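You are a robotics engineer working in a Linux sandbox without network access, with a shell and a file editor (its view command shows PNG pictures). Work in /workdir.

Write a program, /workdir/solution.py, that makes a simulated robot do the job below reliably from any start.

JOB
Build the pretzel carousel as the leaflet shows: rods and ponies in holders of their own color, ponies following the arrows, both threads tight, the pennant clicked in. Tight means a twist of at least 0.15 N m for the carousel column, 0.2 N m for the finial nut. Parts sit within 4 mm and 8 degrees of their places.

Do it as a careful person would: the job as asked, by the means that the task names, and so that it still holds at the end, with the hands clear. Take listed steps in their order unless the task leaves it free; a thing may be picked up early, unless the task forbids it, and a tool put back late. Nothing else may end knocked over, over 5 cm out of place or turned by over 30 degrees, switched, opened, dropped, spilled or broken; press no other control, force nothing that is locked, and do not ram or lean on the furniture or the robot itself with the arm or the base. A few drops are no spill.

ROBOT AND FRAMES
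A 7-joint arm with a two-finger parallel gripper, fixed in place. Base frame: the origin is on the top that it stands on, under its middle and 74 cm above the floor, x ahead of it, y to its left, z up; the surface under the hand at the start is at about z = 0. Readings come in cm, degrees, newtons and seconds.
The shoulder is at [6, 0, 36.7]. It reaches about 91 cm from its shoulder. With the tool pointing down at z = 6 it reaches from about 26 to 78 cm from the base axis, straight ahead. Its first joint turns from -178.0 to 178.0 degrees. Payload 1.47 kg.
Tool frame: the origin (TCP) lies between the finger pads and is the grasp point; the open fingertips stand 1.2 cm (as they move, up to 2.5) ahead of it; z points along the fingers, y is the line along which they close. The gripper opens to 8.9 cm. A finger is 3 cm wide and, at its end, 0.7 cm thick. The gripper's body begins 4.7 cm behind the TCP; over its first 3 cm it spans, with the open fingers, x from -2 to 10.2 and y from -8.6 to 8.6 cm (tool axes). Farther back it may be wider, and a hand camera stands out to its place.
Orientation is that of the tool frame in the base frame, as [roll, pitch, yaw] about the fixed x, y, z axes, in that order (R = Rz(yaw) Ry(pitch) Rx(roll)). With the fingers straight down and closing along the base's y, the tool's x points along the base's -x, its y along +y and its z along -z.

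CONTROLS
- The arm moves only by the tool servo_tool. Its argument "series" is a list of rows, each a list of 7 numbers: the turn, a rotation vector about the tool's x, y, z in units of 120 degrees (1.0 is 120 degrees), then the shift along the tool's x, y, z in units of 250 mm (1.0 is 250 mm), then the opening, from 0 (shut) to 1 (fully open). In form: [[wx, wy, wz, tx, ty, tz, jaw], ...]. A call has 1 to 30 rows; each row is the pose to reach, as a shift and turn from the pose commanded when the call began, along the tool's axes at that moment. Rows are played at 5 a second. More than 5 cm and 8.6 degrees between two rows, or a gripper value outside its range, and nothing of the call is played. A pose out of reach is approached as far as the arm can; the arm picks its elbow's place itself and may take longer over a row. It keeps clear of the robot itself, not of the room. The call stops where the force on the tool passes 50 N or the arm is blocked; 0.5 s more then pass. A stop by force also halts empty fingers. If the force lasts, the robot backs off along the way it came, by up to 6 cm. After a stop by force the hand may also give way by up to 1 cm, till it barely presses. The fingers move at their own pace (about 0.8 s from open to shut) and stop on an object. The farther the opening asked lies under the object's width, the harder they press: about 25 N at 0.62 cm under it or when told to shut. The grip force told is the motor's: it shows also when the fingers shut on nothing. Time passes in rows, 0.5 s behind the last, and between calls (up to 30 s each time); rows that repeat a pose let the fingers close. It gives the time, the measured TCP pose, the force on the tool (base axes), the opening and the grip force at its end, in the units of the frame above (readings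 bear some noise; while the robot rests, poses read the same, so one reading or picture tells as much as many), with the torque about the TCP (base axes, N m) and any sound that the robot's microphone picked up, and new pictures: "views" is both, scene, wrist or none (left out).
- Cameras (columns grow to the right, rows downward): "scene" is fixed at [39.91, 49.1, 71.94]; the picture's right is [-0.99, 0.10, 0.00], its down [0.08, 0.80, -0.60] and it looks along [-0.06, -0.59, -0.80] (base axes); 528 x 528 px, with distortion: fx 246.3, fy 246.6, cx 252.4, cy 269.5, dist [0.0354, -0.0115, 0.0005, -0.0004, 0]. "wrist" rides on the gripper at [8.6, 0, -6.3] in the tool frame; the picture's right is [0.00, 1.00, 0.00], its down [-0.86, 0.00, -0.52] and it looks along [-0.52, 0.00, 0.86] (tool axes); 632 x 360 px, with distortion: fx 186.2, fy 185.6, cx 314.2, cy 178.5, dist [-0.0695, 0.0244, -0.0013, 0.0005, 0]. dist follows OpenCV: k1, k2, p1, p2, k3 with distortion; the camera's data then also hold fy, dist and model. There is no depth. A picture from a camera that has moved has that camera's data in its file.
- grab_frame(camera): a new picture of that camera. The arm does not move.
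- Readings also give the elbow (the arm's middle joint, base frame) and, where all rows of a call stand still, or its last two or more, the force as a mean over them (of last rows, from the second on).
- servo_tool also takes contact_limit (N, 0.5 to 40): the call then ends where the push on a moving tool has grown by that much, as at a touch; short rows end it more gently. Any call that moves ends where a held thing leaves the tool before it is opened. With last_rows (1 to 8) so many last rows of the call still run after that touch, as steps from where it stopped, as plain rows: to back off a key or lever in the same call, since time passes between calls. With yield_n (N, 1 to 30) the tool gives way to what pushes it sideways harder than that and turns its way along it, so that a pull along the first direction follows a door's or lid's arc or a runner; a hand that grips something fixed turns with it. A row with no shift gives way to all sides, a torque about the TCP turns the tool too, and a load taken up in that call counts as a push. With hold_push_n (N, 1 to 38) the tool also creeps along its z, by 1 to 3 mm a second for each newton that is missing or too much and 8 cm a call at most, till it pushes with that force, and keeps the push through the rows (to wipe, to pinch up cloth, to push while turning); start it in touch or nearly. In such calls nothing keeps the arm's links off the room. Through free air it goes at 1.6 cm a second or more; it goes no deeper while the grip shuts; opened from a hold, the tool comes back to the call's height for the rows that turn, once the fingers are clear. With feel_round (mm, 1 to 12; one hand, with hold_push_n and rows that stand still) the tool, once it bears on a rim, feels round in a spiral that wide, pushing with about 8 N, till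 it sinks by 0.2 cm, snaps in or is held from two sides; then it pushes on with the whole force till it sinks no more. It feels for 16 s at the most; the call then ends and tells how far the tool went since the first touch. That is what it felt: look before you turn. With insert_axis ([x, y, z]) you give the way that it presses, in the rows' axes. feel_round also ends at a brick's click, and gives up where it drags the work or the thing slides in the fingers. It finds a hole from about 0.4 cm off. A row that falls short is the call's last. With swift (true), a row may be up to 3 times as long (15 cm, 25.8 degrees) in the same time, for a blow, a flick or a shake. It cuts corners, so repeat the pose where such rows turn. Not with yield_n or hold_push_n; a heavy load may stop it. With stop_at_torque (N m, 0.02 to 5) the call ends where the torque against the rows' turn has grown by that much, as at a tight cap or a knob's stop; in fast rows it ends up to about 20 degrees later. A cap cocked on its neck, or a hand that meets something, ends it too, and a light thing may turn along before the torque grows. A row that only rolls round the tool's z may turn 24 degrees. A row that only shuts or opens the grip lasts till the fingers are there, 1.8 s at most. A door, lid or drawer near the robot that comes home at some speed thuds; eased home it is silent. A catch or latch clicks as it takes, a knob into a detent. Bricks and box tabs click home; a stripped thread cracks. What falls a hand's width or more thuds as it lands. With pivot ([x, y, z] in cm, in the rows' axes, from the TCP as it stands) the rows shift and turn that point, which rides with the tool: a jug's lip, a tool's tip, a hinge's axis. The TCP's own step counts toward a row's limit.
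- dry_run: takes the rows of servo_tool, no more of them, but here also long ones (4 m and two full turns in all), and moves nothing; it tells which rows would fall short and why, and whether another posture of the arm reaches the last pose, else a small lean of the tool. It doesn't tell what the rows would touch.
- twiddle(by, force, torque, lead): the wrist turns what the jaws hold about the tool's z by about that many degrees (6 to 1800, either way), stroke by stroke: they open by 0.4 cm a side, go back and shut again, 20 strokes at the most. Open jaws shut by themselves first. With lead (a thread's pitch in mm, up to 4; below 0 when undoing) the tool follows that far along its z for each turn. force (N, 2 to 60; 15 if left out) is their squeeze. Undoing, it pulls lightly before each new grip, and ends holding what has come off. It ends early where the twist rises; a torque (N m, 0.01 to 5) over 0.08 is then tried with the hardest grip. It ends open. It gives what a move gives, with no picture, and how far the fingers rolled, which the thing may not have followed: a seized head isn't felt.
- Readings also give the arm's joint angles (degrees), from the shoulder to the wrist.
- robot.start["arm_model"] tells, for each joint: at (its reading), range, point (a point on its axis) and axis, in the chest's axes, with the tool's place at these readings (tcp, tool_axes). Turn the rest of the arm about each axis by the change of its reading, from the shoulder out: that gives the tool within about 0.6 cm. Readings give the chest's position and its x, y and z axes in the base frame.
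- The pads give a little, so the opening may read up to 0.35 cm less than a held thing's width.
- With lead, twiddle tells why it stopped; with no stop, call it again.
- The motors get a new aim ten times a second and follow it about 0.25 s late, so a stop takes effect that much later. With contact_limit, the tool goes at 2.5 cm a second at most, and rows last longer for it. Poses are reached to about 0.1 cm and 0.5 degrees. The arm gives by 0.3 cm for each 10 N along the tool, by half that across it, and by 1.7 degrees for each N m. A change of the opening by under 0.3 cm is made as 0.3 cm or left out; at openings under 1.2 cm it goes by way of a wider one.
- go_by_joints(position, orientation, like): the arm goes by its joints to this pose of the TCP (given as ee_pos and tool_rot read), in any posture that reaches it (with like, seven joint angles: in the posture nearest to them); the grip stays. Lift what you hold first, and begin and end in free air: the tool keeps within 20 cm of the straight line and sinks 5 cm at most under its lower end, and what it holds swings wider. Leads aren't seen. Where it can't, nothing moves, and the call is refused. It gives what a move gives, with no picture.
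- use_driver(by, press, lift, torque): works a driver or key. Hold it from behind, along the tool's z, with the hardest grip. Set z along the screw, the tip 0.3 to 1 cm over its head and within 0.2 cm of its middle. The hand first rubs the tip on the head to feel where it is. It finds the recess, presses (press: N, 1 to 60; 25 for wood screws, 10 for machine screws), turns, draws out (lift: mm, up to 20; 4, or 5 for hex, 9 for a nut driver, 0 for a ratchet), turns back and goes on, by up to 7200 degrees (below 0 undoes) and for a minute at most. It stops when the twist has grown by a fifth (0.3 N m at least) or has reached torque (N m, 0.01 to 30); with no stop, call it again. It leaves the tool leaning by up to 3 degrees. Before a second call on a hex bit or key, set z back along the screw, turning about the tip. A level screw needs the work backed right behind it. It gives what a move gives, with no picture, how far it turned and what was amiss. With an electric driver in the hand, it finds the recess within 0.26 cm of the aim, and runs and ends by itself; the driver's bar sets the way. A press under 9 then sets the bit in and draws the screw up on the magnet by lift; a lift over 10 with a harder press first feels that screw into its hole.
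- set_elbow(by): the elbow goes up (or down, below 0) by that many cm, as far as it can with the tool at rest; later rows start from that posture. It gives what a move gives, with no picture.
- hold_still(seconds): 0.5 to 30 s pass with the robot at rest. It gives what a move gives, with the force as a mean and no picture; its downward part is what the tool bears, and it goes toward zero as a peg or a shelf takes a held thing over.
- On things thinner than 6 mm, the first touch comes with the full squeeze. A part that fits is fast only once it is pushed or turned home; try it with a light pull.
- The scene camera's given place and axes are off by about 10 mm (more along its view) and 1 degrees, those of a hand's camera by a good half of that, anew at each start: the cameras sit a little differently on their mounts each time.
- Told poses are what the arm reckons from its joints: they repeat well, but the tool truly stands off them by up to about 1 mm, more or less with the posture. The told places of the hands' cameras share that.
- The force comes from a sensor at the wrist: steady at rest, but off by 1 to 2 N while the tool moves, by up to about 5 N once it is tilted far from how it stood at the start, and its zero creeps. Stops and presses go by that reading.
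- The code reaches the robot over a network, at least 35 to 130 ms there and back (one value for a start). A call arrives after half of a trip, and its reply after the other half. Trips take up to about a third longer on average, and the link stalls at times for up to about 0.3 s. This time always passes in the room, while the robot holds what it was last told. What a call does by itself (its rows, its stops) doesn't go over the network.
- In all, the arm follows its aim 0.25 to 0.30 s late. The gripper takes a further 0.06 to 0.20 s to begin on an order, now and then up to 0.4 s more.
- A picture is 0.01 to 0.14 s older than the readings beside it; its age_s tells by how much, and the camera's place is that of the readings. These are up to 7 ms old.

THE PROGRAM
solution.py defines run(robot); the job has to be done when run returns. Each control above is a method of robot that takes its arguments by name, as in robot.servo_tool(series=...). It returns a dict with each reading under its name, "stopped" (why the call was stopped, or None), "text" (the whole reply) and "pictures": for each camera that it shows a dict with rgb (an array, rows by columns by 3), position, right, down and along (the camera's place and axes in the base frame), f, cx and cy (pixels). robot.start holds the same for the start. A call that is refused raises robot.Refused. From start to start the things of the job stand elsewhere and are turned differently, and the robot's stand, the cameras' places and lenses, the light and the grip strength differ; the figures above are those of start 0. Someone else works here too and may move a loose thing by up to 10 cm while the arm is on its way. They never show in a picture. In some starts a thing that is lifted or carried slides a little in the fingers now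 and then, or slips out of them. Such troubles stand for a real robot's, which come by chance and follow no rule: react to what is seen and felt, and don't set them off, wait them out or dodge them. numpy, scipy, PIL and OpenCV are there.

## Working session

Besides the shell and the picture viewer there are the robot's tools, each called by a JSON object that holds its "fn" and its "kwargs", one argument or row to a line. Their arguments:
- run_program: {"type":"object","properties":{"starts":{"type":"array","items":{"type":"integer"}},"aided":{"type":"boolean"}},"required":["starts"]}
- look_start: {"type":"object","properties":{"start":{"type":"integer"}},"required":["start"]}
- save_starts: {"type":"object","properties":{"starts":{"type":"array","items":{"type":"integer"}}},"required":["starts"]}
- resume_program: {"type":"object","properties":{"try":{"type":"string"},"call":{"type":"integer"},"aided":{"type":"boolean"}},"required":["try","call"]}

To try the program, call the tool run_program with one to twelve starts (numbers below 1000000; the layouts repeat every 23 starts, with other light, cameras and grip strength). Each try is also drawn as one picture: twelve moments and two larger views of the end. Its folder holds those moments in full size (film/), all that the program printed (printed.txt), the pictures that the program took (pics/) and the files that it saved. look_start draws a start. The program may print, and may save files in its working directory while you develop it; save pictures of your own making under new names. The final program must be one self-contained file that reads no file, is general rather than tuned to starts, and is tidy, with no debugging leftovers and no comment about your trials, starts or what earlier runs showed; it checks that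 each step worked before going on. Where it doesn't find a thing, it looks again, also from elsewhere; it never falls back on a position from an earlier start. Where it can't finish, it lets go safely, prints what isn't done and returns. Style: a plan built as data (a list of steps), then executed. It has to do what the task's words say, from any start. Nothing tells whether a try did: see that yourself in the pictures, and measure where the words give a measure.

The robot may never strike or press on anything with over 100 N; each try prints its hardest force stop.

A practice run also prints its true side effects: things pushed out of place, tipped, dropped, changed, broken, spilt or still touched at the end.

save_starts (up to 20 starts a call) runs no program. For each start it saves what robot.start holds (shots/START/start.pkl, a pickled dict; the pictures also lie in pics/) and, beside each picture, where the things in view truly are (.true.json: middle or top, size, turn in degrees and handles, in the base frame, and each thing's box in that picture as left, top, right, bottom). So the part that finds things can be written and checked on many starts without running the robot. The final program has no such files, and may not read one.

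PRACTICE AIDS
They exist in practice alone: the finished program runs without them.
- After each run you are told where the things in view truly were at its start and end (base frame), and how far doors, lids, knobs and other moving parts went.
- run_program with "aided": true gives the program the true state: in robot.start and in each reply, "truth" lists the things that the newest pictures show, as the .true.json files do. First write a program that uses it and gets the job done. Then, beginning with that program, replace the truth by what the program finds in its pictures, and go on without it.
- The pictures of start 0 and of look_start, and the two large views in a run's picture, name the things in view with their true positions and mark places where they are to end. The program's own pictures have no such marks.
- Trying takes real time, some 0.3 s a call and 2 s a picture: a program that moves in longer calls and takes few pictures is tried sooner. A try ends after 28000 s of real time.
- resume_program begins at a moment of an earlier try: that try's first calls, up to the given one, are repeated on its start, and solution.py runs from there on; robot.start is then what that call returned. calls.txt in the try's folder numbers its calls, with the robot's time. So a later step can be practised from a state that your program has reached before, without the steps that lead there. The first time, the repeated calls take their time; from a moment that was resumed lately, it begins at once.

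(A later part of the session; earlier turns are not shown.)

View /workdir/v/a.png

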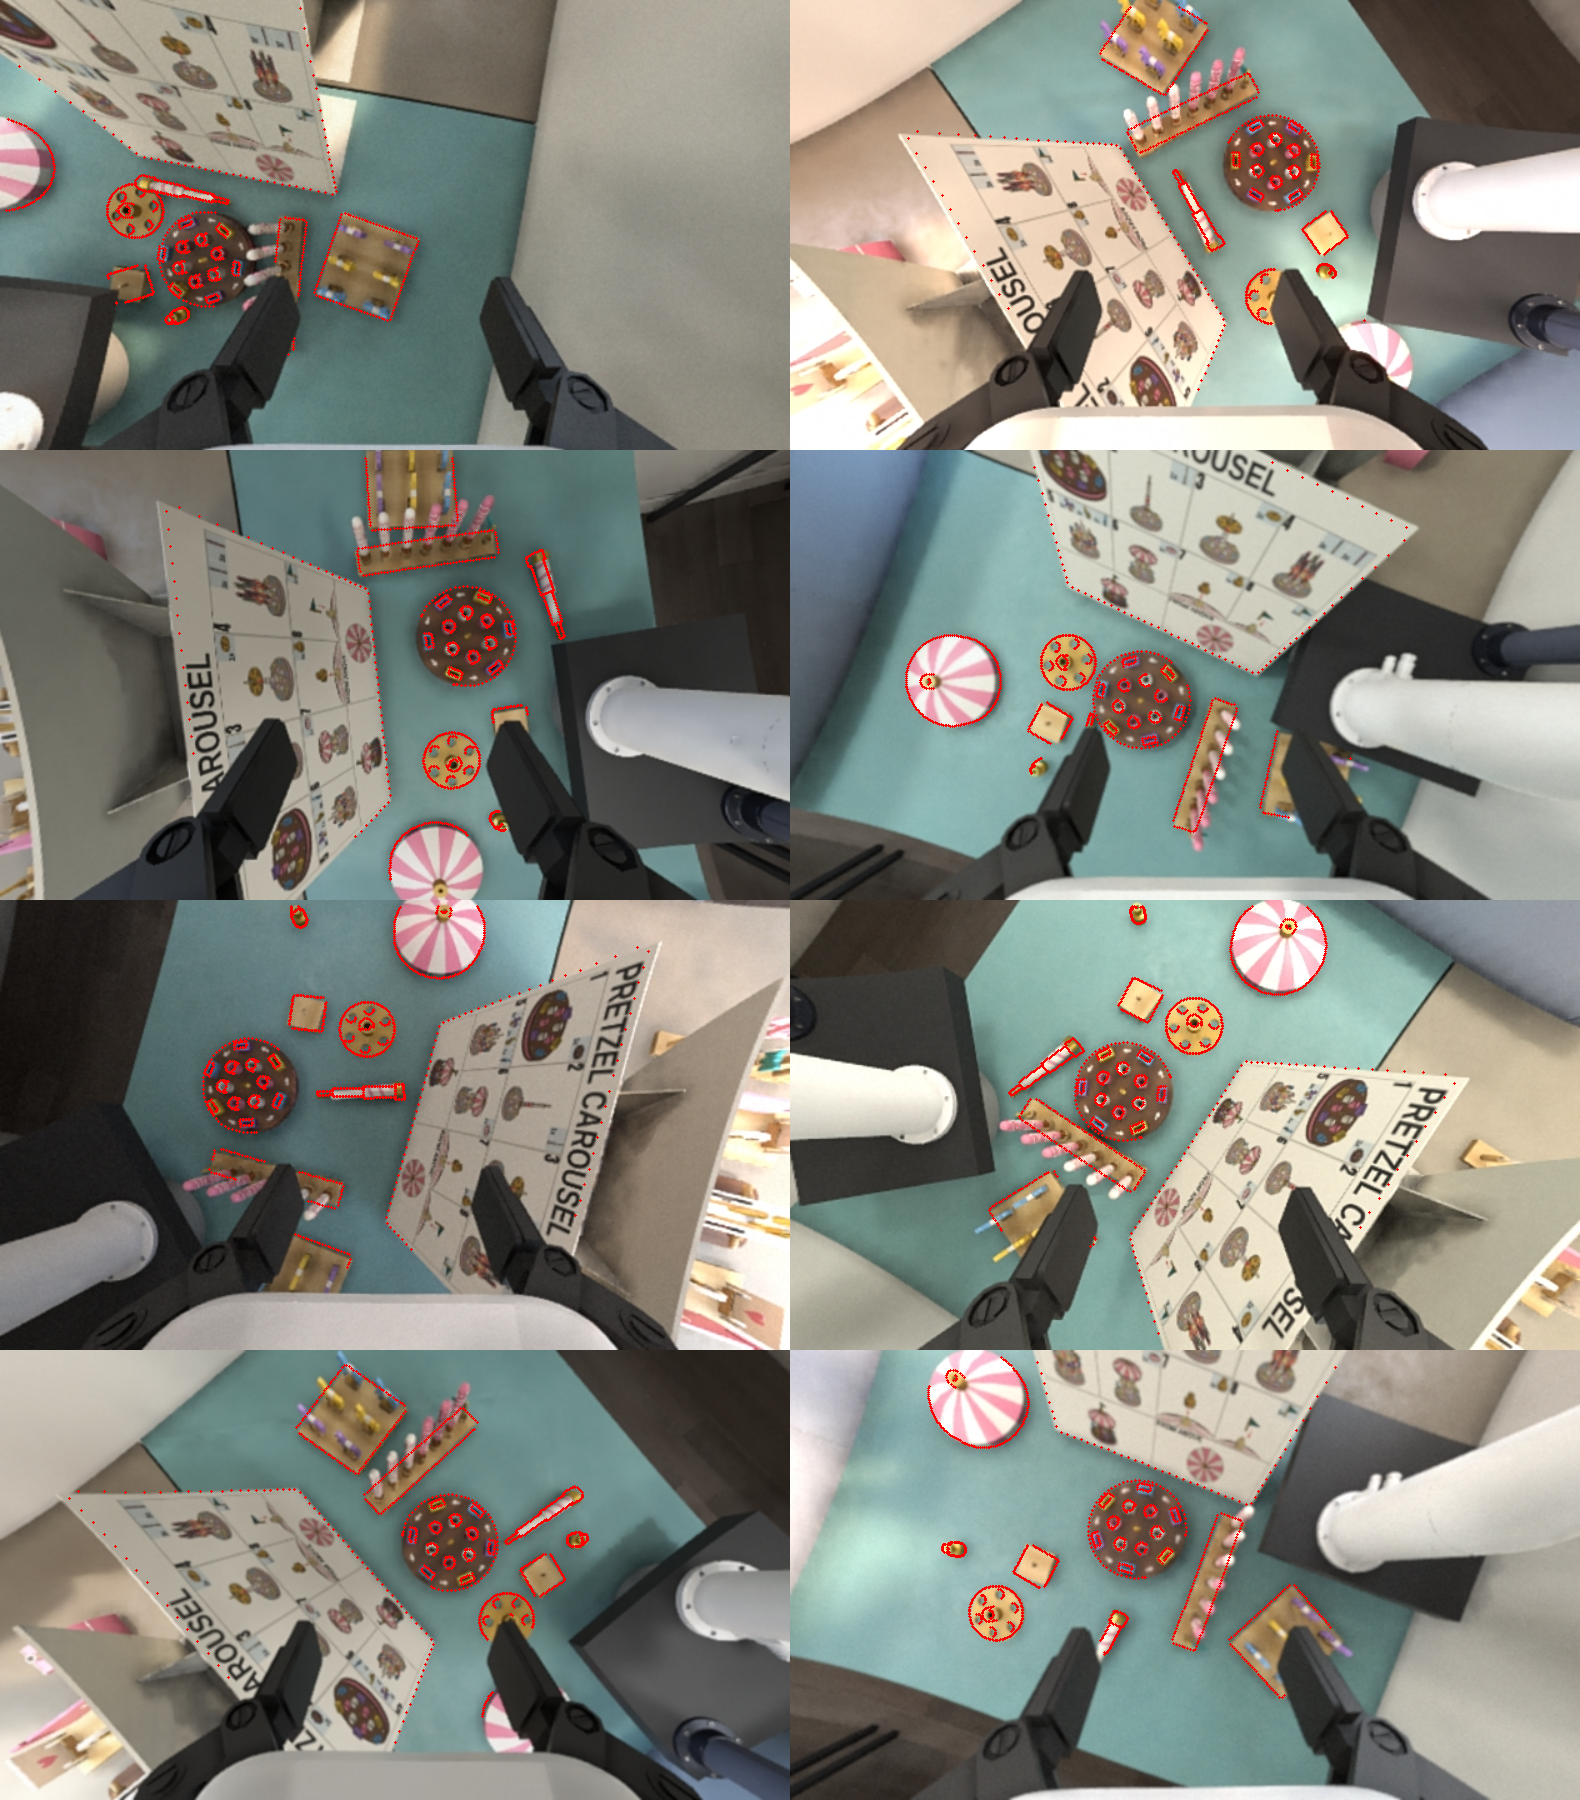

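```bash
cd /workdir && ls && wc -l src/* && cat src/0_head.py src/a_kin.py src/b_solids.py
```

```text
__pycache__
c1.py
c2.py
cal007.pkl
dev.py
dv.py
fake.py
geo.py
lib.py
m2.py
m3.py
m4.py
m5.py
m6.py
m7.py
m8.py
m9.py
meas.py
mk.sh
mont.py
mounts024.pkl
ov.py
pics
runs
shots
solution.py
src
start0
t_cal.py
t_col.py
t_find.py
t_ik.py
t_survey.py
v
xl.py
   15 src/0_head.py
  153 src/a_kin.py
  149 src/b_solids.py
  101 src/c_view.py
   93 src/d_body.py
   52 src/e_table.py
  165 src/f_shapes.py
  126 src/g_fit.py
   92 src/h_search.py
  114 src/i_motion.py
   59 src/j_arm.py
   62 src/k_job.py
 1181 total
import collections
import functools
import itertools
import math

import cv2
import numpy as np
from scipy.sparse.csgraph import dijkstra
from scipy.spatial.transform import Rotation


class Trouble(Exception):
    """Something did not go as planned."""


# ---------------------------------------------------------------- frames

UP = np.array([0.0, 0.0, 1.0])


def rot(axis, deg):
    """Rotation matrix about 'x', 'y' or 'z'."""
    c, s = math.cos(math.radians(deg)), math.sin(math.radians(deg))
    if axis == "x":
        return np.array([[1, 0, 0], [0, c, -s], [0, s, c]])
    if axis == "y":
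        return np.array([[c, 0, s], [0, 1, 0], [-s, 0, c]])
    return np.array([[c, -s, 0], [s, c, 0], [0, 0, 1]])


def frame(p=(0, 0, 0), R=None):
    T = np.eye(4)
    T[:3, 3] = p
    if R is not None:
        T[:3, :3] = R
    return T


def flat(x, y, yaw=0.0, z=0.0):
    """Frame of something that stands upright."""
    return frame((x, y, z), rot("z", yaw))


def inv(T):
    return frame(-T[:3, :3].T @ T[:3, 3], T[:3, :3].T)


def apply(T, P):
    return np.asarray(P, float) @ T[:3, :3].T + T[:3, 3]


def shifted(T, d):
    return frame(T[:3, 3] + d, T[:3, :3])


def heading(v):
    return math.degrees(math.atan2(v[1], v[0]))


def yaw_of(T):
    return heading(T[:3, 0])


def wrap(deg, period=360.0):
    return (deg + period / 2) % period - period / 2


def polar(r, deg, z=0.0):
    return np.array([r * math.cos(math.radians(deg)), r * math.sin(math.radians(deg)), z])


def norm(v):
    return float(np.linalg.norm(v))


def turn_between(A, B):
    """Angle between two frames, in degrees."""
    return math.degrees(math.acos(np.clip((np.trace(A[:3, :3].T @ B[:3, :3]) - 1) / 2, -1, 1)))


def blend(A, B, t):
    w = Rotation.from_matrix(A[:3, :3].T @ B[:3, :3]).as_rotvec()
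    return frame(A[:3, 3] + t * (B[:3, 3] - A[:3, 3]), A[:3, :3] @ Rotation.from_rotvec(t * w).as_matrix())


def hand_pose(p, side, lean=0.0):
    """Tool frame at p. The camera stands toward the heading 'side'; lean > 0 tips the hand toward it."""
    return frame(p, rot("z", side) @ rot("y", lean) @ np.diag([1.0, -1.0, -1.0]))


# ---------------------------------------------------------------- kinematics

class Kinematics:
    """Batched forward and inverse kinematics from the robot's own arm model."""

    def __init__(self, start):
        model = start["arm_model"]
        chest = np.array(start["chest position"], float)
        self.limits = np.array(model["range"], float)
        self.axes = np.array(model["axis"], float)
        self.axes /= np.linalg.norm(self.axes, axis=1, keepdims=True)
        self.points = np.array(model["point"], float) + chest
        u, _, vt = np.linalg.svd(np.array(model["tool_axes"], float).T)
        self.tool = frame(np.array(model["tcp"], float) + chest, u @ vt)
        links = self.links(-np.array([model["at"]], float))[0]
        self.axes = np.einsum("jab,jb->ja", links[:, :3, :3], self.axes)
        self.points = np.einsum("jab,jb->ja", links[:, :3, :3], self.points) + links[:, :3, 3]
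        self.tool = links[6] @ self.tool
        self.shoulder = self.points[0]

    def links(self, Q):
        """Motion of each link from the posture with all joints at zero: (n, 7, 4, 4)."""
        a = np.radians(Q)[..., None, None]
        K = np.cross(np.eye(3)[None], self.axes[:, None, :])
        R = np.eye(3) + np.sin(a) * K + (1 - np.cos(a)) * (K @ K)
        T = np.zeros((len(Q), 7, 4, 4))
        T[..., :3, :3] = R
        T[..., :3, 3] = self.points - (R @ self.points[..., None])[..., 0]
        T[..., 3, 3] = 1
        for j in range(1, 7):
            T[:, j] = T[:, j - 1] @ T[:, j]
        return T

    def forward(self, Q):
        return self.links(np.atleast_2d(Q))[:, 6] @ self.tool

    def refine(self, Q, goals, rounds=14):
        """Newton steps toward the goals with the upper arm's roll (joint 3) held; gives postures and success."""
        Q = np.array(Q, float)
        free = [0, 1, 3, 4, 5, 6]
        error = np.zeros(len(Q))
        todo = np.arange(len(Q))
        for _ in range(rounds):
            L = self.links(Q[todo])
            T = L[:, 6] @ self.tool
            G = goals[todo]
            e = np.c_[G[:, :3, 3] - T[:, :3, 3],
                      20 * Rotation.from_matrix(G[:, :3, :3] @ T[:, :3, :3].transpose(0, 2, 1)).as_rotvec()]
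            error[todo] = np.linalg.norm(e, axis=1)
            left = error[todo] > 0.02
            if not left.any():
                break
            todo, L, T, e = todo[left], L[left], T[left], e[left]
            w = (L[..., :3, :3] @ self.axes[..., None])[..., 0]
            o = (L[..., :3, :3] @ self.points[..., None])[..., 0] + L[..., :3, 3]
            J = np.concatenate([np.cross(w, T[:, None, :3, 3] - o), 20 * w], axis=2)[:, free]
            step = np.linalg.solve(J @ J.transpose(0, 2, 1) + 0.5 * np.eye(6), J @ e[..., None])[..., 0]
            step *= np.minimum(1, 0.6 / (np.abs(step).max(axis=1, keepdims=True) + 1e-9))
            Q[np.ix_(todo, free)] += np.degrees(step)
        return Q, error < 0.05

    def solve(self, goals, roll=0.0, flip=0):
        """Postures with the elbow up that reach the goals; flip = 1 or -1 turns the wrist over."""
        goals = np.asarray(goals)
        d = goals[:, :3, 3] - 18 * goals[:, :3, 2] - self.shoulder
        Q = np.tile([0.0, 15.0, roll, 110.0, 150.0 * flip, -50.0 if flip else 55.0, 0.0], (len(goals), 1))
        Q[:, 0] = np.degrees(np.arctan2(d[:, 1], d[:, 0])) - roll
        M = self.forward(Q)[:, :3, :3].transpose(0, 2, 1) @ goals[:, :3, :3]
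        Q[:, 6] = np.degrees(np.arctan2(M[:, 1, 0] - M[:, 0, 1], M[:, 0, 0] + M[:, 1, 1]))
        Q, ok = self.refine(Q, goals, 25)
        Q[:, [0, 1, 4, 5, 6]] = wrap(Q[:, [0, 1, 4, 5, 6]])
        return Q, ok

    def slack(self, Q):
        """Degrees left to each joint's nearer limit."""
        return np.minimum(Q - self.limits[:, 0], self.limits[:, 1] - Q)


# ---------------------------------------------------------------- solids

class Blocks:
    """Boxes and cylinders, for distances and lines of sight. A size is (half x, half y, half z, radius)."""

    def __init__(self, poses=(), sizes=()):
        self.poses = np.array(poses, float).reshape(-1, 4, 4)
        self.sizes = np.array(sizes, float).reshape(-1, 4)

    def __add__(self, other):
        return Blocks(np.r_[self.poses, other.poses], np.r_[self.sizes, other.sizes])

    def moved(self, T):
        return Blocks(T @ self.poses, self.sizes)

    def local(self, P):
        return (P[None] - self.poses[:, None, :3, 3]) @ self.poses[:, :3, :3]

    def distances(self, P):
        """Signed distance from each block to each point."""
        q = np.abs(self.local(P)) - self.sizes[:, None, :3]
        side = (np.hypot(np.maximum(q[..., 0], 0), np.maximum(q[..., 1], 0))
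                + np.minimum(np.maximum(q[..., 0], q[..., 1]), 0) - self.sizes[:, 3:])
        return np.hypot(np.maximum(side, 0), np.maximum(q[..., 2], 0)) + np.minimum(np.maximum(side, q[..., 2]), 0)

    def gap(self, balls, far=6.0):
        """Least distance to any of the balls (x, y, z, radius), told up to 'far'."""
        if not len(self.poses) or not len(balls):
            return far
        middle = balls[:, :3].mean(axis=0)
        spread = (np.linalg.norm(balls[:, :3] - middle, axis=1) + balls[:, 3]).max()
        near = self.distances(middle[None])[:, 0] < spread + far
        if not near.any():
            return far
        return min(far, float((Blocks(self.poses[near], self.sizes[near]).distances(balls[:, :3]) - balls[:, 3]).min()))

    def balls(self):
        """Balls that fill the blocks well enough to keep them off other things."""
        balls = []
        for T, (hx, hy, hz, radius) in zip(self.poses, self.sizes):
            r = max(0.35, min(hx + radius, hy + radius, hz))
            pitch = 1.2 * max(r, 0.8)
            xs, ys, zs = (np.linspace(-1, 1, math.ceil(2 * max(h - r, 0) / pitch) + 1) * max(h - r, 0) for h in (hx, hy, hz))
            plan = [(x, y, 0) for x in xs for y in ys]
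            for rho in np.arange(radius - r, 0.1, -2.5 * pitch):
                plan += list(ring(rho, 0, math.ceil(2 * np.pi * rho / pitch)))
            balls += [(*apply(T, p + z * UP), r) for p in plan for z in zs]
        return np.array(balls)

    def hides(self, eye, P, grow=0.0):
        """Which points lie behind a block, seen from the eye."""
        if not len(self.poses):
            return np.zeros(len(P), bool)
        o = self.local(eye[None])
        d = self.local(P) - o
        d = np.where(np.abs(d) < 1e-9, 1e-9, d)
        radius = self.sizes[:, 3:]
        half = np.maximum(self.sizes[:, None, :3] + np.c_[radius, radius, 0 * radius][:, None] + grow, 0.01)
        t0, t1 = (-half - o) / d, (half - o) / d
        enter, leave = np.minimum(t0, t1).max(axis=2), np.maximum(t0, t1).min(axis=2)
        a = (d[..., :2] ** 2).sum(axis=2)
        b = (d[..., :2] * o[..., :2]).sum(axis=2)
        root = b * b - a * ((o[..., :2] ** 2).sum(axis=2) - (radius + grow) ** 2)
        reach = np.sqrt(np.maximum(root, 0))
        enter = np.where(radius > 0, np.maximum(enter, (-b - reach) / a), enter)
        leave = np.where(radius > 0, np.minimum(leave, (-b + reach) / a), leave)
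        return ((enter < leave) & (enter < 1) & (leave > 0)).any(axis=0)


def box(x0, x1, y0, y1, z0, z1, T=np.eye(4)):
    return Blocks([T @ frame(((x0 + x1) / 2, (y0 + y1) / 2, (z0 + z1) / 2))],
                  [(abs(x1 - x0) / 2, abs(y1 - y0) / 2, abs(z1 - z0) / 2, 0)])


def cylinder(r, z0, z1, T=np.eye(4)):
    return Blocks([T @ frame((0, 0, (z0 + z1) / 2))], [(0, 0, abs(z1 - z0) / 2, r)])


def rectangle(hx, hy):
    return [(-hx, -hy), (hx, -hy), (hx, hy), (-hx, hy)]


def ring(r, z, count, first=0.0):
    return np.array([polar(r, first + 360 * k / count, z) for k in range(count)])


def spaced(a, b, pitch, trim=0.0):
    """Evenly spread points between a and b, away from both ends."""
    a, b = np.asarray(a, float), np.asarray(b, float)
    length = norm(b - a)
    n = max(1, round((length - 2 * trim) / pitch))
    return a + np.outer((trim + (np.arange(n) + 0.5) / n * max(length - 2 * trim, 0)) / max(length, 2 * trim), b - a)


class Lathe:
    """A turned shape. Its profile (r, z) runs with the material on its left, so from the bottom up on the outside."""

    def __init__(self, profile, T=np.eye(4), pitch=0.3):
        self.T, self.pitch = T, pitch
        self.profile = np.array(profile, float)
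        d = np.diff(self.profile, axis=0)
        self.normals = np.c_[d[:, 1], -d[:, 0]] / np.linalg.norm(d, axis=1, keepdims=True)

    def outline(self, eye):
        """Rows of (point, tangent, outward direction) where the shape's outline is seen from the eye."""
        rows = [np.zeros((0, 9))]
        for (r, z), n0, n1 in zip(self.profile[1:-1], self.normals[:-1], self.normals[1:]):
            if n0[0] * n1[1] - n0[1] * n1[0] < 0.05:
                continue
            a = np.linspace(0, 2 * np.pi, max(12, round(2 * np.pi * r / self.pitch)), endpoint=False)
            out = np.c_[np.cos(a), np.sin(a), 0 * a]
            P = r * out + z * UP
            N0, N1 = n0[0] * out + n0[1] * UP, n1[0] * out + n1[1] * UP
            seen = ((eye - P) * N0).sum(axis=1) * ((eye - P) * N1).sum(axis=1) < 0
            rows.append(np.c_[P, np.cross(UP, out), N0 + N1][seen])
        for a, b, n in zip(self.profile[:-1], self.profile[1:], self.normals):
            cosine = (n @ a - n[1] * eye[2]) / max(n[0] * math.hypot(eye[0], eye[1]), 1e-9)
            if n[0] > 0.1 and abs(cosine) < 1 and norm(b - a) > 0.3:
                for sign in (-1, 1):
                    out = polar(1, heading(eye) + sign * math.degrees(math.acos(cosine)))
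                    A, B = a[0] * out + a[1] * UP, b[0] * out + b[1] * UP
                    P = spaced(A, B, self.pitch, 0.08)
                    rows.append(np.c_[P, np.tile(np.r_[B - A, n[0] * out + n[1] * UP], (len(P), 1))])
        return np.concatenate(rows)


class Prism:
    """A polygon (counter-clockwise; clockwise for a hole) drawn out from z0 to z1. With z0 == z1 it is paint."""

    def __init__(self, polygon, z0, z1, T=np.eye(4), pitch=0.3, faces=(1,)):
        self.T = T
        corners = np.c_[np.array(polygon, float), np.zeros(len(polygon))]
        self.paint = z0 == z1
        rows = []
        for a, b in zip(corners, np.roll(corners, -1, axis=0)):
            side = np.cross(b - a, UP) / norm(b - a)
            for face in faces if norm(b - a) > 0.25 else ():
                P = spaced(a, b, pitch, 0.1) + (z1 if face > 0 else z0) * UP
                rows.append(np.c_[P, np.tile(np.r_[b - a, side, face * UP], (len(P), 1))])
        self.rows = np.concatenate(rows)

    def outline(self, eye):
        P, along, side, cap = np.split(self.rows, 4, axis=1)
        sees_side, sees_cap = ((eye - P) * side).sum(axis=1) > 0, ((eye - P) * cap).sum(axis=1) > 0
        if self.paint:
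            return np.c_[P, along, side][sees_cap]
        return np.c_[P, along, side + cap][sees_side != sees_cap]
```

```bash
cd /workdir && cat src/c_view.py src/d_body.py src/e_table.py src/f_shapes.py
```

```text
# ---------------------------------------------------------------- pictures

ROD_COLOURS = ("pink", "white")
PONY_COLOURS = ("blue", "yellow", "purple")

# Relative to the table top: the two ends of a stretch in (greenness, blueness), and bounds of lightness.
COLOURS = {"table": ((0.0, 0.02), (-0.015, -0.05), -9, 9),
           "white": ((-0.11, -0.08), (-0.16, -0.21), -0.15, 9),
           "pink": ((-0.27, -0.2), (-0.48, -0.33), -0.5, 9),
           "brown": ((-0.15, -0.25), (-0.17, -0.47), -9, -0.25),
           "wood": ((-0.05, -0.3), (-0.05, -0.43), -0.7, 9),
           "yellow": ((0.02, -0.43), (0.32, -0.85), -9, 9),
           "blue": ((-0.11, 0.04), (-0.07, 0.2), -9, 9),
           "purple": ((-0.3, -0.08), (-0.48, -0.04), -9, 9),
           "green": ((0.12, 0.03), (0.45, 0.35), -9, 9),
           "dark": ((-0.13, -0.1), (-0.15, -0.15), -9, -0.7)}
MIXED = {"candy": ROD_COLOURS, "paint": PONY_COLOURS, "brass": ("yellow",)}


def likenesses(tone):
    """From 0 to 1 for each named colour: how well tones, taken relative to the table's, agree with it."""
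    apart = {}
    for colour, (a, b, darkest, lightest) in COLOURS.items():
        d, stretch = tone[..., :2] - np.float32(a), np.float32(b) - np.float32(a)
        d -= np.clip(d @ stretch / (stretch @ stretch), 0, 1)[..., None] * stretch
        beyond = np.maximum(0, np.maximum(darkest - tone[..., 2], tone[..., 2] - lightest))
        apart[colour] = (d[..., 0] ** 2 + d[..., 1] ** 2) / 0.045 ** 2 + (beyond / 0.12) ** 2
    nearest = np.min(list(apart.values()), axis=0)
    likeness = {colour: np.exp(0.44 * nearest - 0.5 * d) for colour, d in apart.items()}
    return likeness | {name: np.max([likeness[c] for c in colours], axis=0) for name, colours in MIXED.items()}


def tones(rgb):
    """Greenness, blueness and lightness, as logarithms."""
    r, g, b = np.moveaxis(np.log(rgb + 4), -1, 0)
    return np.stack([g - (r + b) / 2, (b - r) / 2, (r + g + b) / 3], axis=-1)


def is_teal(tone):
    return (tone[..., 0] > 0.06) & (tone[..., 0] < 0.25) & (tone[..., 1] > 0) & (tone[..., 1] < 0.3)


class View:
    """One picture with its camera. 'hand' holds the blocks that ride on the tool and stand in the picture."""

    def __init__(self, picture, tool=np.eye(4), hand=Blocks(), mount=np.eye(4), teal_before=(0.13, 0.11, 4.85)):
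        self.rgb = np.asarray(picture["rgb"], np.float32)
        u, _, vt = np.linalg.svd(np.array([picture["right"], picture["down"], picture["along"]], float).T)
        self.told = frame(picture["position"], u @ vt)
        self.T = self.told @ mount
        self.focal = np.array([picture["f"], picture.get("fy", picture["f"])], float)
        self.centre = np.array([picture["cx"], picture["cy"]], float)
        self.dist = np.array(picture.get("dist", np.zeros(5)), float)
        self.tool, self.hand = tool, hand.moved(tool)
        self.smooth = cv2.GaussianBlur(self.rgb, (0, 0), 0.6)
        tone = tones(self.smooth)
        teal = is_teal(tone)
        self.teal = np.median(tone[teal], axis=0) if teal.mean() > 0.05 else teal_before
        self.tone = (tone - self.teal).astype(np.float32)

    @property
    def eye(self):
        return self.T[:3, 3]

    def colours(self):
        return likenesses(self.tone)

    def project(self, P, T=None):
        """Pixels of the points; far outside the picture for what lies behind or beside the camera."""
        q = apply(inv(self.T if T is None else T), P)
        depth = np.maximum(q[..., 2], 1e-3)
        x, y = np.clip(q[..., 0] / depth, -2.4, 2.4), np.clip(q[..., 1] / depth, -1.6, 1.6)
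        k1, k2, p1, p2, k3 = self.dist[:5]
        r2 = x * x + y * y
        gain = 1 + r2 * (k1 + r2 * (k2 + r2 * k3))
        uv = np.stack([x * gain + 2 * p1 * x * y + p2 * (r2 + 2 * x * x),
                       y * gain + p1 * (r2 + 2 * y * y) + 2 * p2 * x * y], axis=-1) * self.focal + self.centre
        return np.where(((q[..., 2] > 1e-3) & (np.abs(x) < 2.4) & (np.abs(y) < 1.6))[..., None], uv, -1e3)

    def inside(self, uv, border=3):
        rows, columns = self.rgb.shape[:2]
        return ((uv >= border) & (uv < np.array([columns, rows]) - 1 - border)).all(axis=-1)

    def rays(self, uv):
        camera = np.array([[self.focal[0], 0, self.centre[0]], [0, self.focal[1], self.centre[1]], [0, 0, 1]])
        n = cv2.undistortPointsIter(np.asarray(uv, float).reshape(-1, 1, 2), camera, self.dist, None, None,
                                    (cv2.TERM_CRITERIA_COUNT, 20, 0)).reshape(-1, 2)
        return np.c_[n, np.ones(len(n))] @ self.T[:3, :3].T


def sample(image, uv):
    """Values of an image at the pixels uv (any shape), interpolated."""
    flat_uv = uv.reshape(-1, 2).astype(np.float32)
    n = len(flat_uv)
    padded = np.zeros((n // 1000 + 1, 1000, 2), np.float32)
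    padded.reshape(-1, 2)[:n] = flat_uv
    out = cv2.remap(image, padded, None, cv2.INTER_LINEAR, borderMode=cv2.BORDER_REPLICATE)
    return out.reshape((-1,) + image.shape[2:])[:n].reshape(uv.shape[:-1] + image.shape[2:])


# ---------------------------------------------------------------- the robot's body

FULL_OPENING = 8.9
CAMERA_PLACE = np.array([8.6, 0.0, -6.3])
CAMERA_LOOK = np.array([-0.5155, 0.0, 0.8569])

# Tubes round the links with all joints at zero: link, one end, other end, radius.
ARM_TUBES = [(0, (6, -1.5, 37), (6, 0, 28), 5.6),
             (1, (6, 8.5, 37), (6, 8.5, 49), 5.2), (1, (6, 8.5, 49), (6, -1.5, 49), 5.2),
             (2, (6, 0, 55), (11.3, 0, 66), 5.0), (2, (11.3, 3, 66), (11.3, -3, 66), 5.0),
             (3, (11.3, -6.5, 66), (3.5, -6.5, 75), 4.6), (3, (3.5, -6.5, 75), (3.5, 2.5, 75), 4.8),
             (4, (3.5, 0, 81), (3.5, 1, 88), 4.8), (4, (3.5, 1, 88), (3.5, 4, 100.3), 4.2),
             (5, (3.5, -1, 100.3), (-4.1, 0, 99), 4.4), (5, (-4.1, 0, 100), (-4.1, 0, 108), 4.2)]

# The robot's stand: plate, pedestal, the arm's foot and the camera pole.
STAND = (box(-14.5, 14.5, -13.5, 23.5, 7.5, 10.2) + cylinder(11.0, 0, 8) + cylinder(6.4, 10, 12, flat(6, 0))
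         + cylinder(5.2, 12, 26, flat(6, 0)) + box(-5, 2, -3.5, 3.5, 10, 18) + cylinder(4.0, 10, 200, flat(-10, 19)))


def tip_reach(width):
    """How far the fingertips stand ahead of the TCP at this opening."""
    return math.sqrt(5.5 ** 2 - (width / 2 - 0.9) ** 2) - 2.99


def string(a, b, radius, pitch):
    """Balls from a to b."""
    a, b = np.asarray(a, float), np.asarray(b, float)
    P = np.linspace(a, b, max(2, math.ceil(norm(b - a) / pitch) + 1))
    return np.c_[P, np.full(len(P), radius)]


def moved_balls(T, balls):
    return np.c_[apply(T, balls[:, :3]), balls[:, 3]]


def knuckle(width):
    """Where a finger is hinged, and the elbow of the link that carries it (y, z in the tool frame)."""
    hinge = np.array([width / 2 + 2.6, tip_reach(width) - 6.1])
    root = np.array([3.5, -9.1])
    along = (hinge - root) / 5.5
    return hinge, root + 4.5 * along + 2.15 * np.array([along[1], -along[0]]), root


@functools.lru_cache(maxsize=None)
def finger_balls(width):
    tip, inner = tip_reach(width), width / 2
    balls = [string((x, inner + 0.35, tip - 0.35), (x, inner + 0.35, tip - 3.6), 0.35, 0.6)
             for x in (-1.15, -0.4, 0.4, 1.15)]
    balls += [string((x, inner + 0.85, tip - 1.5), (x, inner + 1.1, tip - 3.8), 0.55, 0.7) for x in (-0.6, 0.6)]
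    balls = np.concatenate(balls)
    return np.r_[balls, balls * (1, -1, 1, 1)]


@functools.lru_cache(maxsize=None)
def palm_balls(width):
    """The gripper without its finger pads, with the camera."""
    hinge, elbow, root = knuckle(width)
    balls = [string((0, *hinge), (0, *elbow), 0.85, 0.9), string((0, *elbow), (0, *root), 0.85, 0.9)]
    for x in (-0.65, 0.65):
        balls += [string((x, width / 2 + 1.3, hinge[1] + 1.8), (x, *hinge), 0.8, 0.9),
                  string((x, width / 2 + 1.1, hinge[1] + 1.5), (x, 2.0, -7.0), 0.7, 1.0)]
    balls += [string((x, 0.5, -5.6), (x, 4.3, -5.6), 0.95, 1.0) for x in (-1.35, 0, 1.35)]
    balls += [string((x, 0.8, z), (x, y, z), r, 1.6) for side in (-1, 1)
              for x, y, z, r in ((0.9 * side, 3.7, -7.4, 1.7), (1.0 * side, 3.2, -10, 2.2), (1.0 * side, 2.2, -13, 2.8))]
    balls += [string((-4.4, y, -9.3), (-4.4, y, -11.5), 1.5, 1.1) for y in (0.7, 2.0)]
    balls = np.concatenate(balls)
    camera = np.r_[[[9.5, 0, -8.2, 2.5]], string((8, 0, -9.6), (3.5, 0, -13.2), 1.0, 1.2)]
    return np.r_[balls, balls * (1, -1, 1, 1), camera]


def hand_blocks(width):
    """What of the gripper stands in its own camera's picture (tool frame)."""
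    tip = tip_reach(width)
    hinge, elbow, _ = knuckle(width)
    blocks = box(-2.4, 2.4, -5.4, 5.4, -15, -4.6)
    for s in (-1, 1):
        blocks += box(-1.5, 1.5, s * width / 2, s * (width / 2 + 0.8), tip - 1.2, tip)
        blocks += box(-1.5, 1.5, s * width / 2, s * (width / 2 + 1.5), tip - 4.0, tip - 0.9)
        blocks += box(-1.5, 1.5, s * min(width / 2, 1.2), s * (elbow[0] + 0.8), -9, hinge[1] + 1.4)
        blocks += box(-1.5, 1.5, s * width / 2, s * (hinge[0] + 0.4), hinge[1], tip - 3.6)
    return blocks


ARM_BALLS = np.concatenate([string(a, b, r, 3.5) for _, a, b, r in ARM_TUBES])
ARM_LINKS = np.concatenate([[link] * len(string(a, b, r, 3.5)) for link, a, b, r in ARM_TUBES])


def arm_balls(links):
    """Balls round the arm, given one posture's link motions."""
    L = links[ARM_LINKS]
    return np.c_[(L[:, :3, :3] @ ARM_BALLS[:, :3, None])[..., 0] + L[:, :3, 3], ARM_BALLS[:, 3]]


# ---------------------------------------------------------------- the table and the room

TALLEST = 28.0


def grid(xs, ys, z=0.0):
    return np.stack(np.meshgrid(xs, ys, [z], indexing="ij"), axis=-1)[:, :, 0]


class Table:
    """The teal top as a rectangle, x along its length. Whatever stands beyond its ends is taken for a wall."""

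    def __init__(self, views):
        cells = grid(np.arange(-130.0, 131), np.arange(-130.0, 131))
        teal, seen = np.zeros((2,) + cells.shape[:2], np.uint8)
        for view in views:
            uv = view.project(cells)
            shown = view.inside(uv) & (np.linalg.norm(cells - view.eye, axis=-1) < 3 * view.eye[2])
            teal |= shown & is_teal(sample(tones(cv2.GaussianBlur(view.rgb, (0, 0), 1.2)), uv))
            seen |= shown
        count, labels, stats, _ = cv2.connectedComponentsWithStats(cv2.morphologyEx(teal, cv2.MORPH_OPEN, None))
        if count < 2 or stats[1:, 4].max() < 1500:
            raise Trouble("the table top is not in view")
        main = 1 + np.argmax(stats[1:, 4])
        away = cv2.distanceTransform((labels != main).astype(np.uint8), cv2.DIST_L2, 3)
        top = np.isin(labels, [k for k in range(1, count) if stats[k, 4] > 60 and away[labels == k].min() < 25])
        rim = top & (cv2.erode(top.astype(np.uint8), None) == 0)
        true_edge = cv2.erode(seen, None, iterations=2)[rim] > 0

        def support(yaw):
            q = (cells[rim] @ rot("z", yaw))[:, :2]
            return np.exp(-(np.minimum(q - q.min(axis=0), q.max(axis=0) - q).min(axis=1)[true_edge] / 2) ** 2).sum()

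        yaw = max(np.arange(0, 90, 0.5), key=support)
        extent = np.ptp(cells[rim] @ rot("z", yaw), axis=0)
        yaw += 90 * (extent[1] > extent[0])
        q = cells[rim] @ rot("z", yaw)
        self.T = frame(rot("z", yaw) @ (q.min(axis=0) + q.max(axis=0)) / 2, rot("z", yaw))
        self.half = np.ptp(q, axis=0)[:2] / 2
        x, y = self.half
        self.top = box(-x, x, -y, y, -10, 0, self.T)
        self.unexplored = box(-x, x, -y, y, 0, TALLEST, self.T)
        self.room = STAND
        for s in (-1, 1):
            self.room += box(s * x, s * (x + 80), -200, 200, -10, 200, self.T)
            self.room += box(-x, x, s * y, s * (y + 80), -10, TALLEST, self.T)

    def inset(self, P):
        """How far points lie inside the table's edges."""
        return (self.half - np.abs(apply(inv(self.T), P)[..., :2])).min(axis=-1)


# ---------------------------------------------------------------- the kit's shapes (cm, z up from each part's foot)

ROUND = tuple(range(0, 360, 15))
LEANS = (-45, -30, -15, 0, 15, 30, 45)
EDGEWISE = frame(R=rot("x", 90))

Grip = collections.namedtuple("Grip", "pose width opening cost")
Rest = collections.namedtuple("Rest", "pose grips")


def pinches(point, width, sides, leans=LEANS, best=0, cost=0.0):
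    """Grips round a vertical through the point, with the fingers' lowest corner at the point's height."""
    grips = []
    for side, lean in itertools.product(sides, leans):
        inward = -1.2 * np.clip(lean / 35, -1, 1)
        lift = (1.5 - abs(inward)) * abs(math.sin(math.radians(lean)))
        pose = hand_pose(np.array(point) + lift * UP, side, lean) @ frame((-inward, 0, -tip_reach(width)))
        grips.append(Grip(pose, width, round(width + 1.3, 1), cost + (abs(lean - best) / 30) ** 2))
    return grips


def rest(grips, pose=np.eye(4)):
    """A way to lie on the table; the grips are given as it lies there."""
    return Rest(pose, [grip._replace(pose=inv(pose) @ grip.pose) for grip in grips])


def on_its_side(height, tilt=90.0):
    return frame((0, 0, height), rot("y", tilt))


class Shape:
    """solids give the outline, blocks the bulk, spots the colours; turns are the yaws that leave it the same."""

    def __init__(self, solids, blocks, spots, turns=(0,), rests=None):
        self.solids, self.blocks, self.turns = solids, blocks, turns
        self.spots = [(colour, np.array(P, float)) for colour, P in spots]
        self.rests = rests or {"upright": rest([])}
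        self.balls = blocks.balls()


def stack(*tiers):
    return sum((cylinder(*tier) for tier in tiers), Blocks())


def on_axis(*heights):
    return [(0, 0, z) for z in heights]


BASE_TOP = 2.6
SLOTS = [flat(0, 0, 60 * k) @ flat(7.44, 0, 90, BASE_TOP) for k in range(6)]
CUPS = [flat(0, 0, 60 * k + 30) @ flat(4.01, 0, 0, BASE_TOP) for k in range(6)]
ARROWS = [flat(0, 0, 60 * k + 30) @ flat(7.85, 0, 90, BASE_TOP) for k in range(6)]
SLOT_RIM = [(x, y, 1.2) for x in (-0.9, 0, 0.9) for y in (-0.55, 0.55)]
CUP_RIM = ring(0.9, 1.6, 6)

BASE = Shape(
    [Lathe([(9.2, 0), (9.2, BASE_TOP), (0, BASE_TOP)], pitch=0.8)]
    + [Prism(outline, 0, 1.2, T) for T in SLOTS for outline in (rectangle(1.41, 0.75), rectangle(1.05, 0.39)[::-1])]
    + [Lathe([(1.075, 0), (1.075, 1.62), (0.8, 1.62), (0.55, 0)], T) for T in CUPS],
    stack((9.2, 0, BASE_TOP), (0.4, BASE_TOP, 3.9))
    + sum((box(-1.41, 1.41, -0.75, 0.75, 0, 1.2, T) for T in SLOTS), Blocks())
    + sum((cylinder(1.075, 0, 1.62, T) for T in CUPS), Blocks()),
    [("brown", np.r_[ring(1.8, BASE_TOP, 6), ring(6.3, BASE_TOP, 6, 30), ring(8.5, BASE_TOP, 12, 15)]),
     ("paint", np.concatenate([apply(T, SLOT_RIM[::5]) for T in SLOTS])),
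     ("candy", np.concatenate([apply(T, CUP_RIM[::3]) for T in CUPS]))],
    turns=range(0, 360, 60),
    rests={"upright": rest(pinches((0, 0, 2.8), 0.8, ROUND, (-15, 0, 15)))})

COLUMN = Shape(
    [Lathe([(0, 0), (1.47, 0), (1.47, 1.6), (1.12, 1.6), (1.12, 7.8), (0.8, 7.8), (0.8, 14), (0.39, 14),
            (0.39, 17.1), (0, 17.1)])],
    stack((1.47, 0, 1.6), (1.12, 1.6, 7.8), (0.8, 7.8, 14), (0.39, 14, 17.1)),
    [("brass", on_axis(0.5, 1.0)), ("candy", on_axis(2.5, 4, 5.5, 7)), ("white", on_axis(9, 10.5, 12, 13.3))],
    turns=ROUND,
    rests={"lying": rest(pinches((6, 0, 0.25), 2.2, (0, 180), cost=0.3), on_its_side(1.47, 93)),
           "upright": rest(pinches((0, 0, 11.3), 1.6, ROUND) + pinches((0, 0, 5.2), 2.2, ROUND, (-45, 45), cost=0.5))})

GUIDE = Shape(
    [Lathe([(0.85, 0), (5.5, 0), (5.5, 0.5), (1.39, 0.5), (1.39, 2), (0.85, 2), (0.85, 0)])]
    + [Lathe([(2, 0.5), (0.95, 0.5), (0.95, 0), (2, 0)], frame(p)) for p in ring(4, 0, 6, 30)],
    stack((5.5, 0, 0.5), (1.39, 0.5, 2)),
    [("brass", np.r_[ring(2.2, 0.5, 6), ring(4.4, 0.5, 6), ring(4.9, 0.5, 12, 15)]), ("table", ring(4, 0, 6, 30))],
    turns=range(0, 360, 60),
    rests={"upright": rest(pinches((0, 0, 0.7), 2.7, ROUND, (-45, -36, -25, 25, 36, 45), best=-10))})

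ROD = Shape(
    [Lathe([(0, 0), (0.6, 0), (0.6, 3.2), (0.75, 3.2), (0.75, 12.1), (0.5, 12.4), (0, 12.4)])],
    stack((0.6, 0, 3.2), (0.75, 3.2, 12.4)),
    [("own", on_axis(4.5, 6.5, 8.5, 10, 11.5))],
    turns=ROUND,
    rests={"upright": rest(pinches((0, 0, 10.3), 1.4, ROUND, best=8)),
           "lying": rest(pinches((10.5, 0, 0.15), 1.4, (0, 180)), on_its_side(0.75))})

PONY_PROFILE = [
    (-2.3, 3.15), (-2.1, 3.7), (-1.87, 3.65), (-1.88, 2.9), (-2.17, 2.2), (-2.2, 1.55), (-1.87, 1.55), (-1.75, 2.2),
    (-1.15, 2.85), (1.1, 2.85), (1.42, 2.15), (1.32, 1.55), (1.6, 1.55), (1.85, 2.15), (1.62, 2.85), (2.15, 2.85),
    (2.45, 2.35), (2.65, 2.4), (2.45, 3.1), (1.72, 3.55), (1.8, 4.7), (2.3, 4.5), (2.6, 4.6), (2.6, 4.85), (1.9, 5.7),
    (1.8, 6.05), (1.5, 5.75), (0.95, 5.45), (0.35, 4.45), (-0.8, 4.33), (-1.3, 4.35), (-1.6, 4.15), (-2.15, 4.2),
    (-2.6, 3.7), (-2.65, 2.85)]

PONY = Shape(
    [Prism(PONY_PROFILE, -0.4, 0.4, EDGEWISE, faces=(1, -1))],
    box(-1.0, 1.0, -0.35, 0.35, 0, 1.1) + box(-0.35, 0.35, -0.35, 0.35, 1.1, 2.85) + box(-2.6, 2.6, -0.4, 0.4, 2.85, 4.2)
    + box(0.8, 2.3, -0.4, 0.4, 4.2, 5.6),
    [("own", [(-1.4, 0, 3.6), (0.8, 0, 3.5), (1.25, 0, 4.2), (1.5, 0, 5.1)])],
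    rests={"upright": rest(pinches((0, 0, 1.9), 5.3, (90, 270)) + pinches((-0.2, 0, 2.9), 0.8, (0, 180), cost=1.0)),
           "on its left": rest(pinches((0, 3.3, 0.12), 5.3, (90, 270)), frame((0, 0, 0.4), rot("x", -90))),
           "on its right": rest(pinches((0, -3.3, 0.12), 5.3, (90, 270)), frame((0, 0, 0.4), rot("x", 90)))})

CANOPY = Shape(
    [Lathe([(9.1, 0), (9.2, 0), (9.2, 1.6), (4.8, 3.9), (1.28, 4.6), (1.28, 5.8), (0.45, 5.8), (0.45, 4.6)], pitch=0.4)],
    stack((9.2, 0, 1.6), (8.2, 1.6, 2.5), (6.5, 2.5, 3.4), (4.8, 3.4, 4.1), (2.6, 4.1, 4.55), (1.28, 4.55, 5.8)),
    [("candy", np.r_[ring(3.2, 4.2, 7), ring(6, 3.3, 11)]), ("candy", ring(8.3, 2.1, 17)), ("pink", ring(7, 2.8, 21)),
     ("brass", ring(0.8, 5.8, 4))],
    turns=ROUND,
    rests={"upright": rest(pinches((0, 0, 4.72), 2.55, ROUND, best=-10))})

NUT = Shape(
    [Lathe([(0, 0), (1.38, 0), (1.38, 1.37), (0.8, 1.75), (0.8, 2.7), (0.46, 2.7), (0.3, 2.4)], pitch=0.2)],
    stack((1.38, 0, 1.4), (0.8, 1.4, 2.7)),
    [("brass", ring(0.85, 1.2, 6))],
    turns=ROUND,
    rests={"upright": rest(pinches((0, 0, 0.2), 2.7, ROUND))})

PENNANT = Shape(
    [Lathe([(0, 0), (0.3, 0), (0.3, 4.5), (0, 4.5)], pitch=0.2),
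     Prism([(0.3, 2.2), (3.6, 3.2), (0.3, 4.25)], -0.05, 0.05, EDGEWISE, 0.2, (1, -1))],
    cylinder(0.3, 0, 4.5) + box(0.3, 2.2, -0.05, 0.05, 2.6, 3.85),
    [("green", [(1.0, 0, 3.2), (1.8, 0, 3.2)])],
    rests={"upright": rest(pinches((0, 0, 2.0), 0.6, (0, 180)))})

SOCKETS = [flat(0, 7.6 - 3.8 * k, 0, 1.2) for k in range(6)]
PENNANT_SOCKET = frame((0, 11.8, 1.27), rot("y", 7))

RACK = Shape(
    [Prism([(-2.4, -13.25), (2.4, -13.25), (2.4, 13.75), (-2.4, 13.75)], 0, 1.2, pitch=0.6, faces=(1, -1))],
    box(-2.4, 2.4, -13.25, 13.75, 0, 1.2) + cylinder(0.7, 1.2, 2.3, flat(0, 11.8))
    + sum((cylinder(1.05, 0, 1.8, T) for T in SOCKETS), Blocks()),
    [("wood", [(x, y, 1.2) for x in (-1.7, 1.7) for y in np.linspace(-12.3, 12.8, 9)]),
     ("wood", [(-1.3, 12.8, 1.2), (0, 13.1, 1.2), (1.3, 12.8, 1.2)])])

STALLS = [flat(x, y, 0, 1.0) for x in (-4.3, 4.3) for y in (-6, 0, 6)]

TRAY = Shape(
    [Prism(rectangle(7.8, 8.5), 0, 1.0, pitch=0.6, faces=(1, -1))],
    box(-7.8, 7.8, -8.5, 8.5, 0, 1.0) + sum((box(-1.45, 1.45, -0.8, 0.8, 0, 1.1, T) for T in STALLS), Blocks()),
    [("wood", [(x, y, 1) for x in (-7, -3.5, 0, 3.5, 7) for y in (-7.7, -3, 3, 7.7)])],
    turns=(0, 180))

PEG_BLOCK = Shape(
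    [Prism(rectangle(3.2, 3.2), 0, 1.2, faces=(1, -1))],
    box(-3.2, 3.2, -3.2, 3.2, 0, 1.2) + cylinder(0.4, 1.2, 2.4),
    [("wood", [(x, y, 1.2) for x in (-2.4, 0, 2.4) for y in (-2.4, 0, 2.4) if x or y])],
    turns=range(0, 360, 90))

SHEET = frame(R=rot("x", 61))

LEAFLET = Shape(
    [Prism([(-21, 0), (21, 0), (21, 30.4), (-21, 30.4)], -0.1, 0, SHEET, 1.5, (1, -1))],
    box(-21, 21, 0, 30.4, -0.6, 0, SHEET) + box(-21, 21, 1, 19.3, 0, 0.5) + box(-14, 14, 0, 24, -8, 0, SHEET),
    [("white", apply(SHEET, [(x, y, 0) for x in np.linspace(-20, 20, 9) for y in rows])) for rows in ((1.2,), (9, 18, 28))]
    + [("white", apply(SHEET, [(x, y, 0) for y in (1.2, 4, 7)])) for x in (-20, 20)]
    + [("table", [(x, -1.2, 0) for x in np.linspace(-20, 20, 9)]), ("inside", [(-12, 15, 0), (12, 15, 0)])])
```

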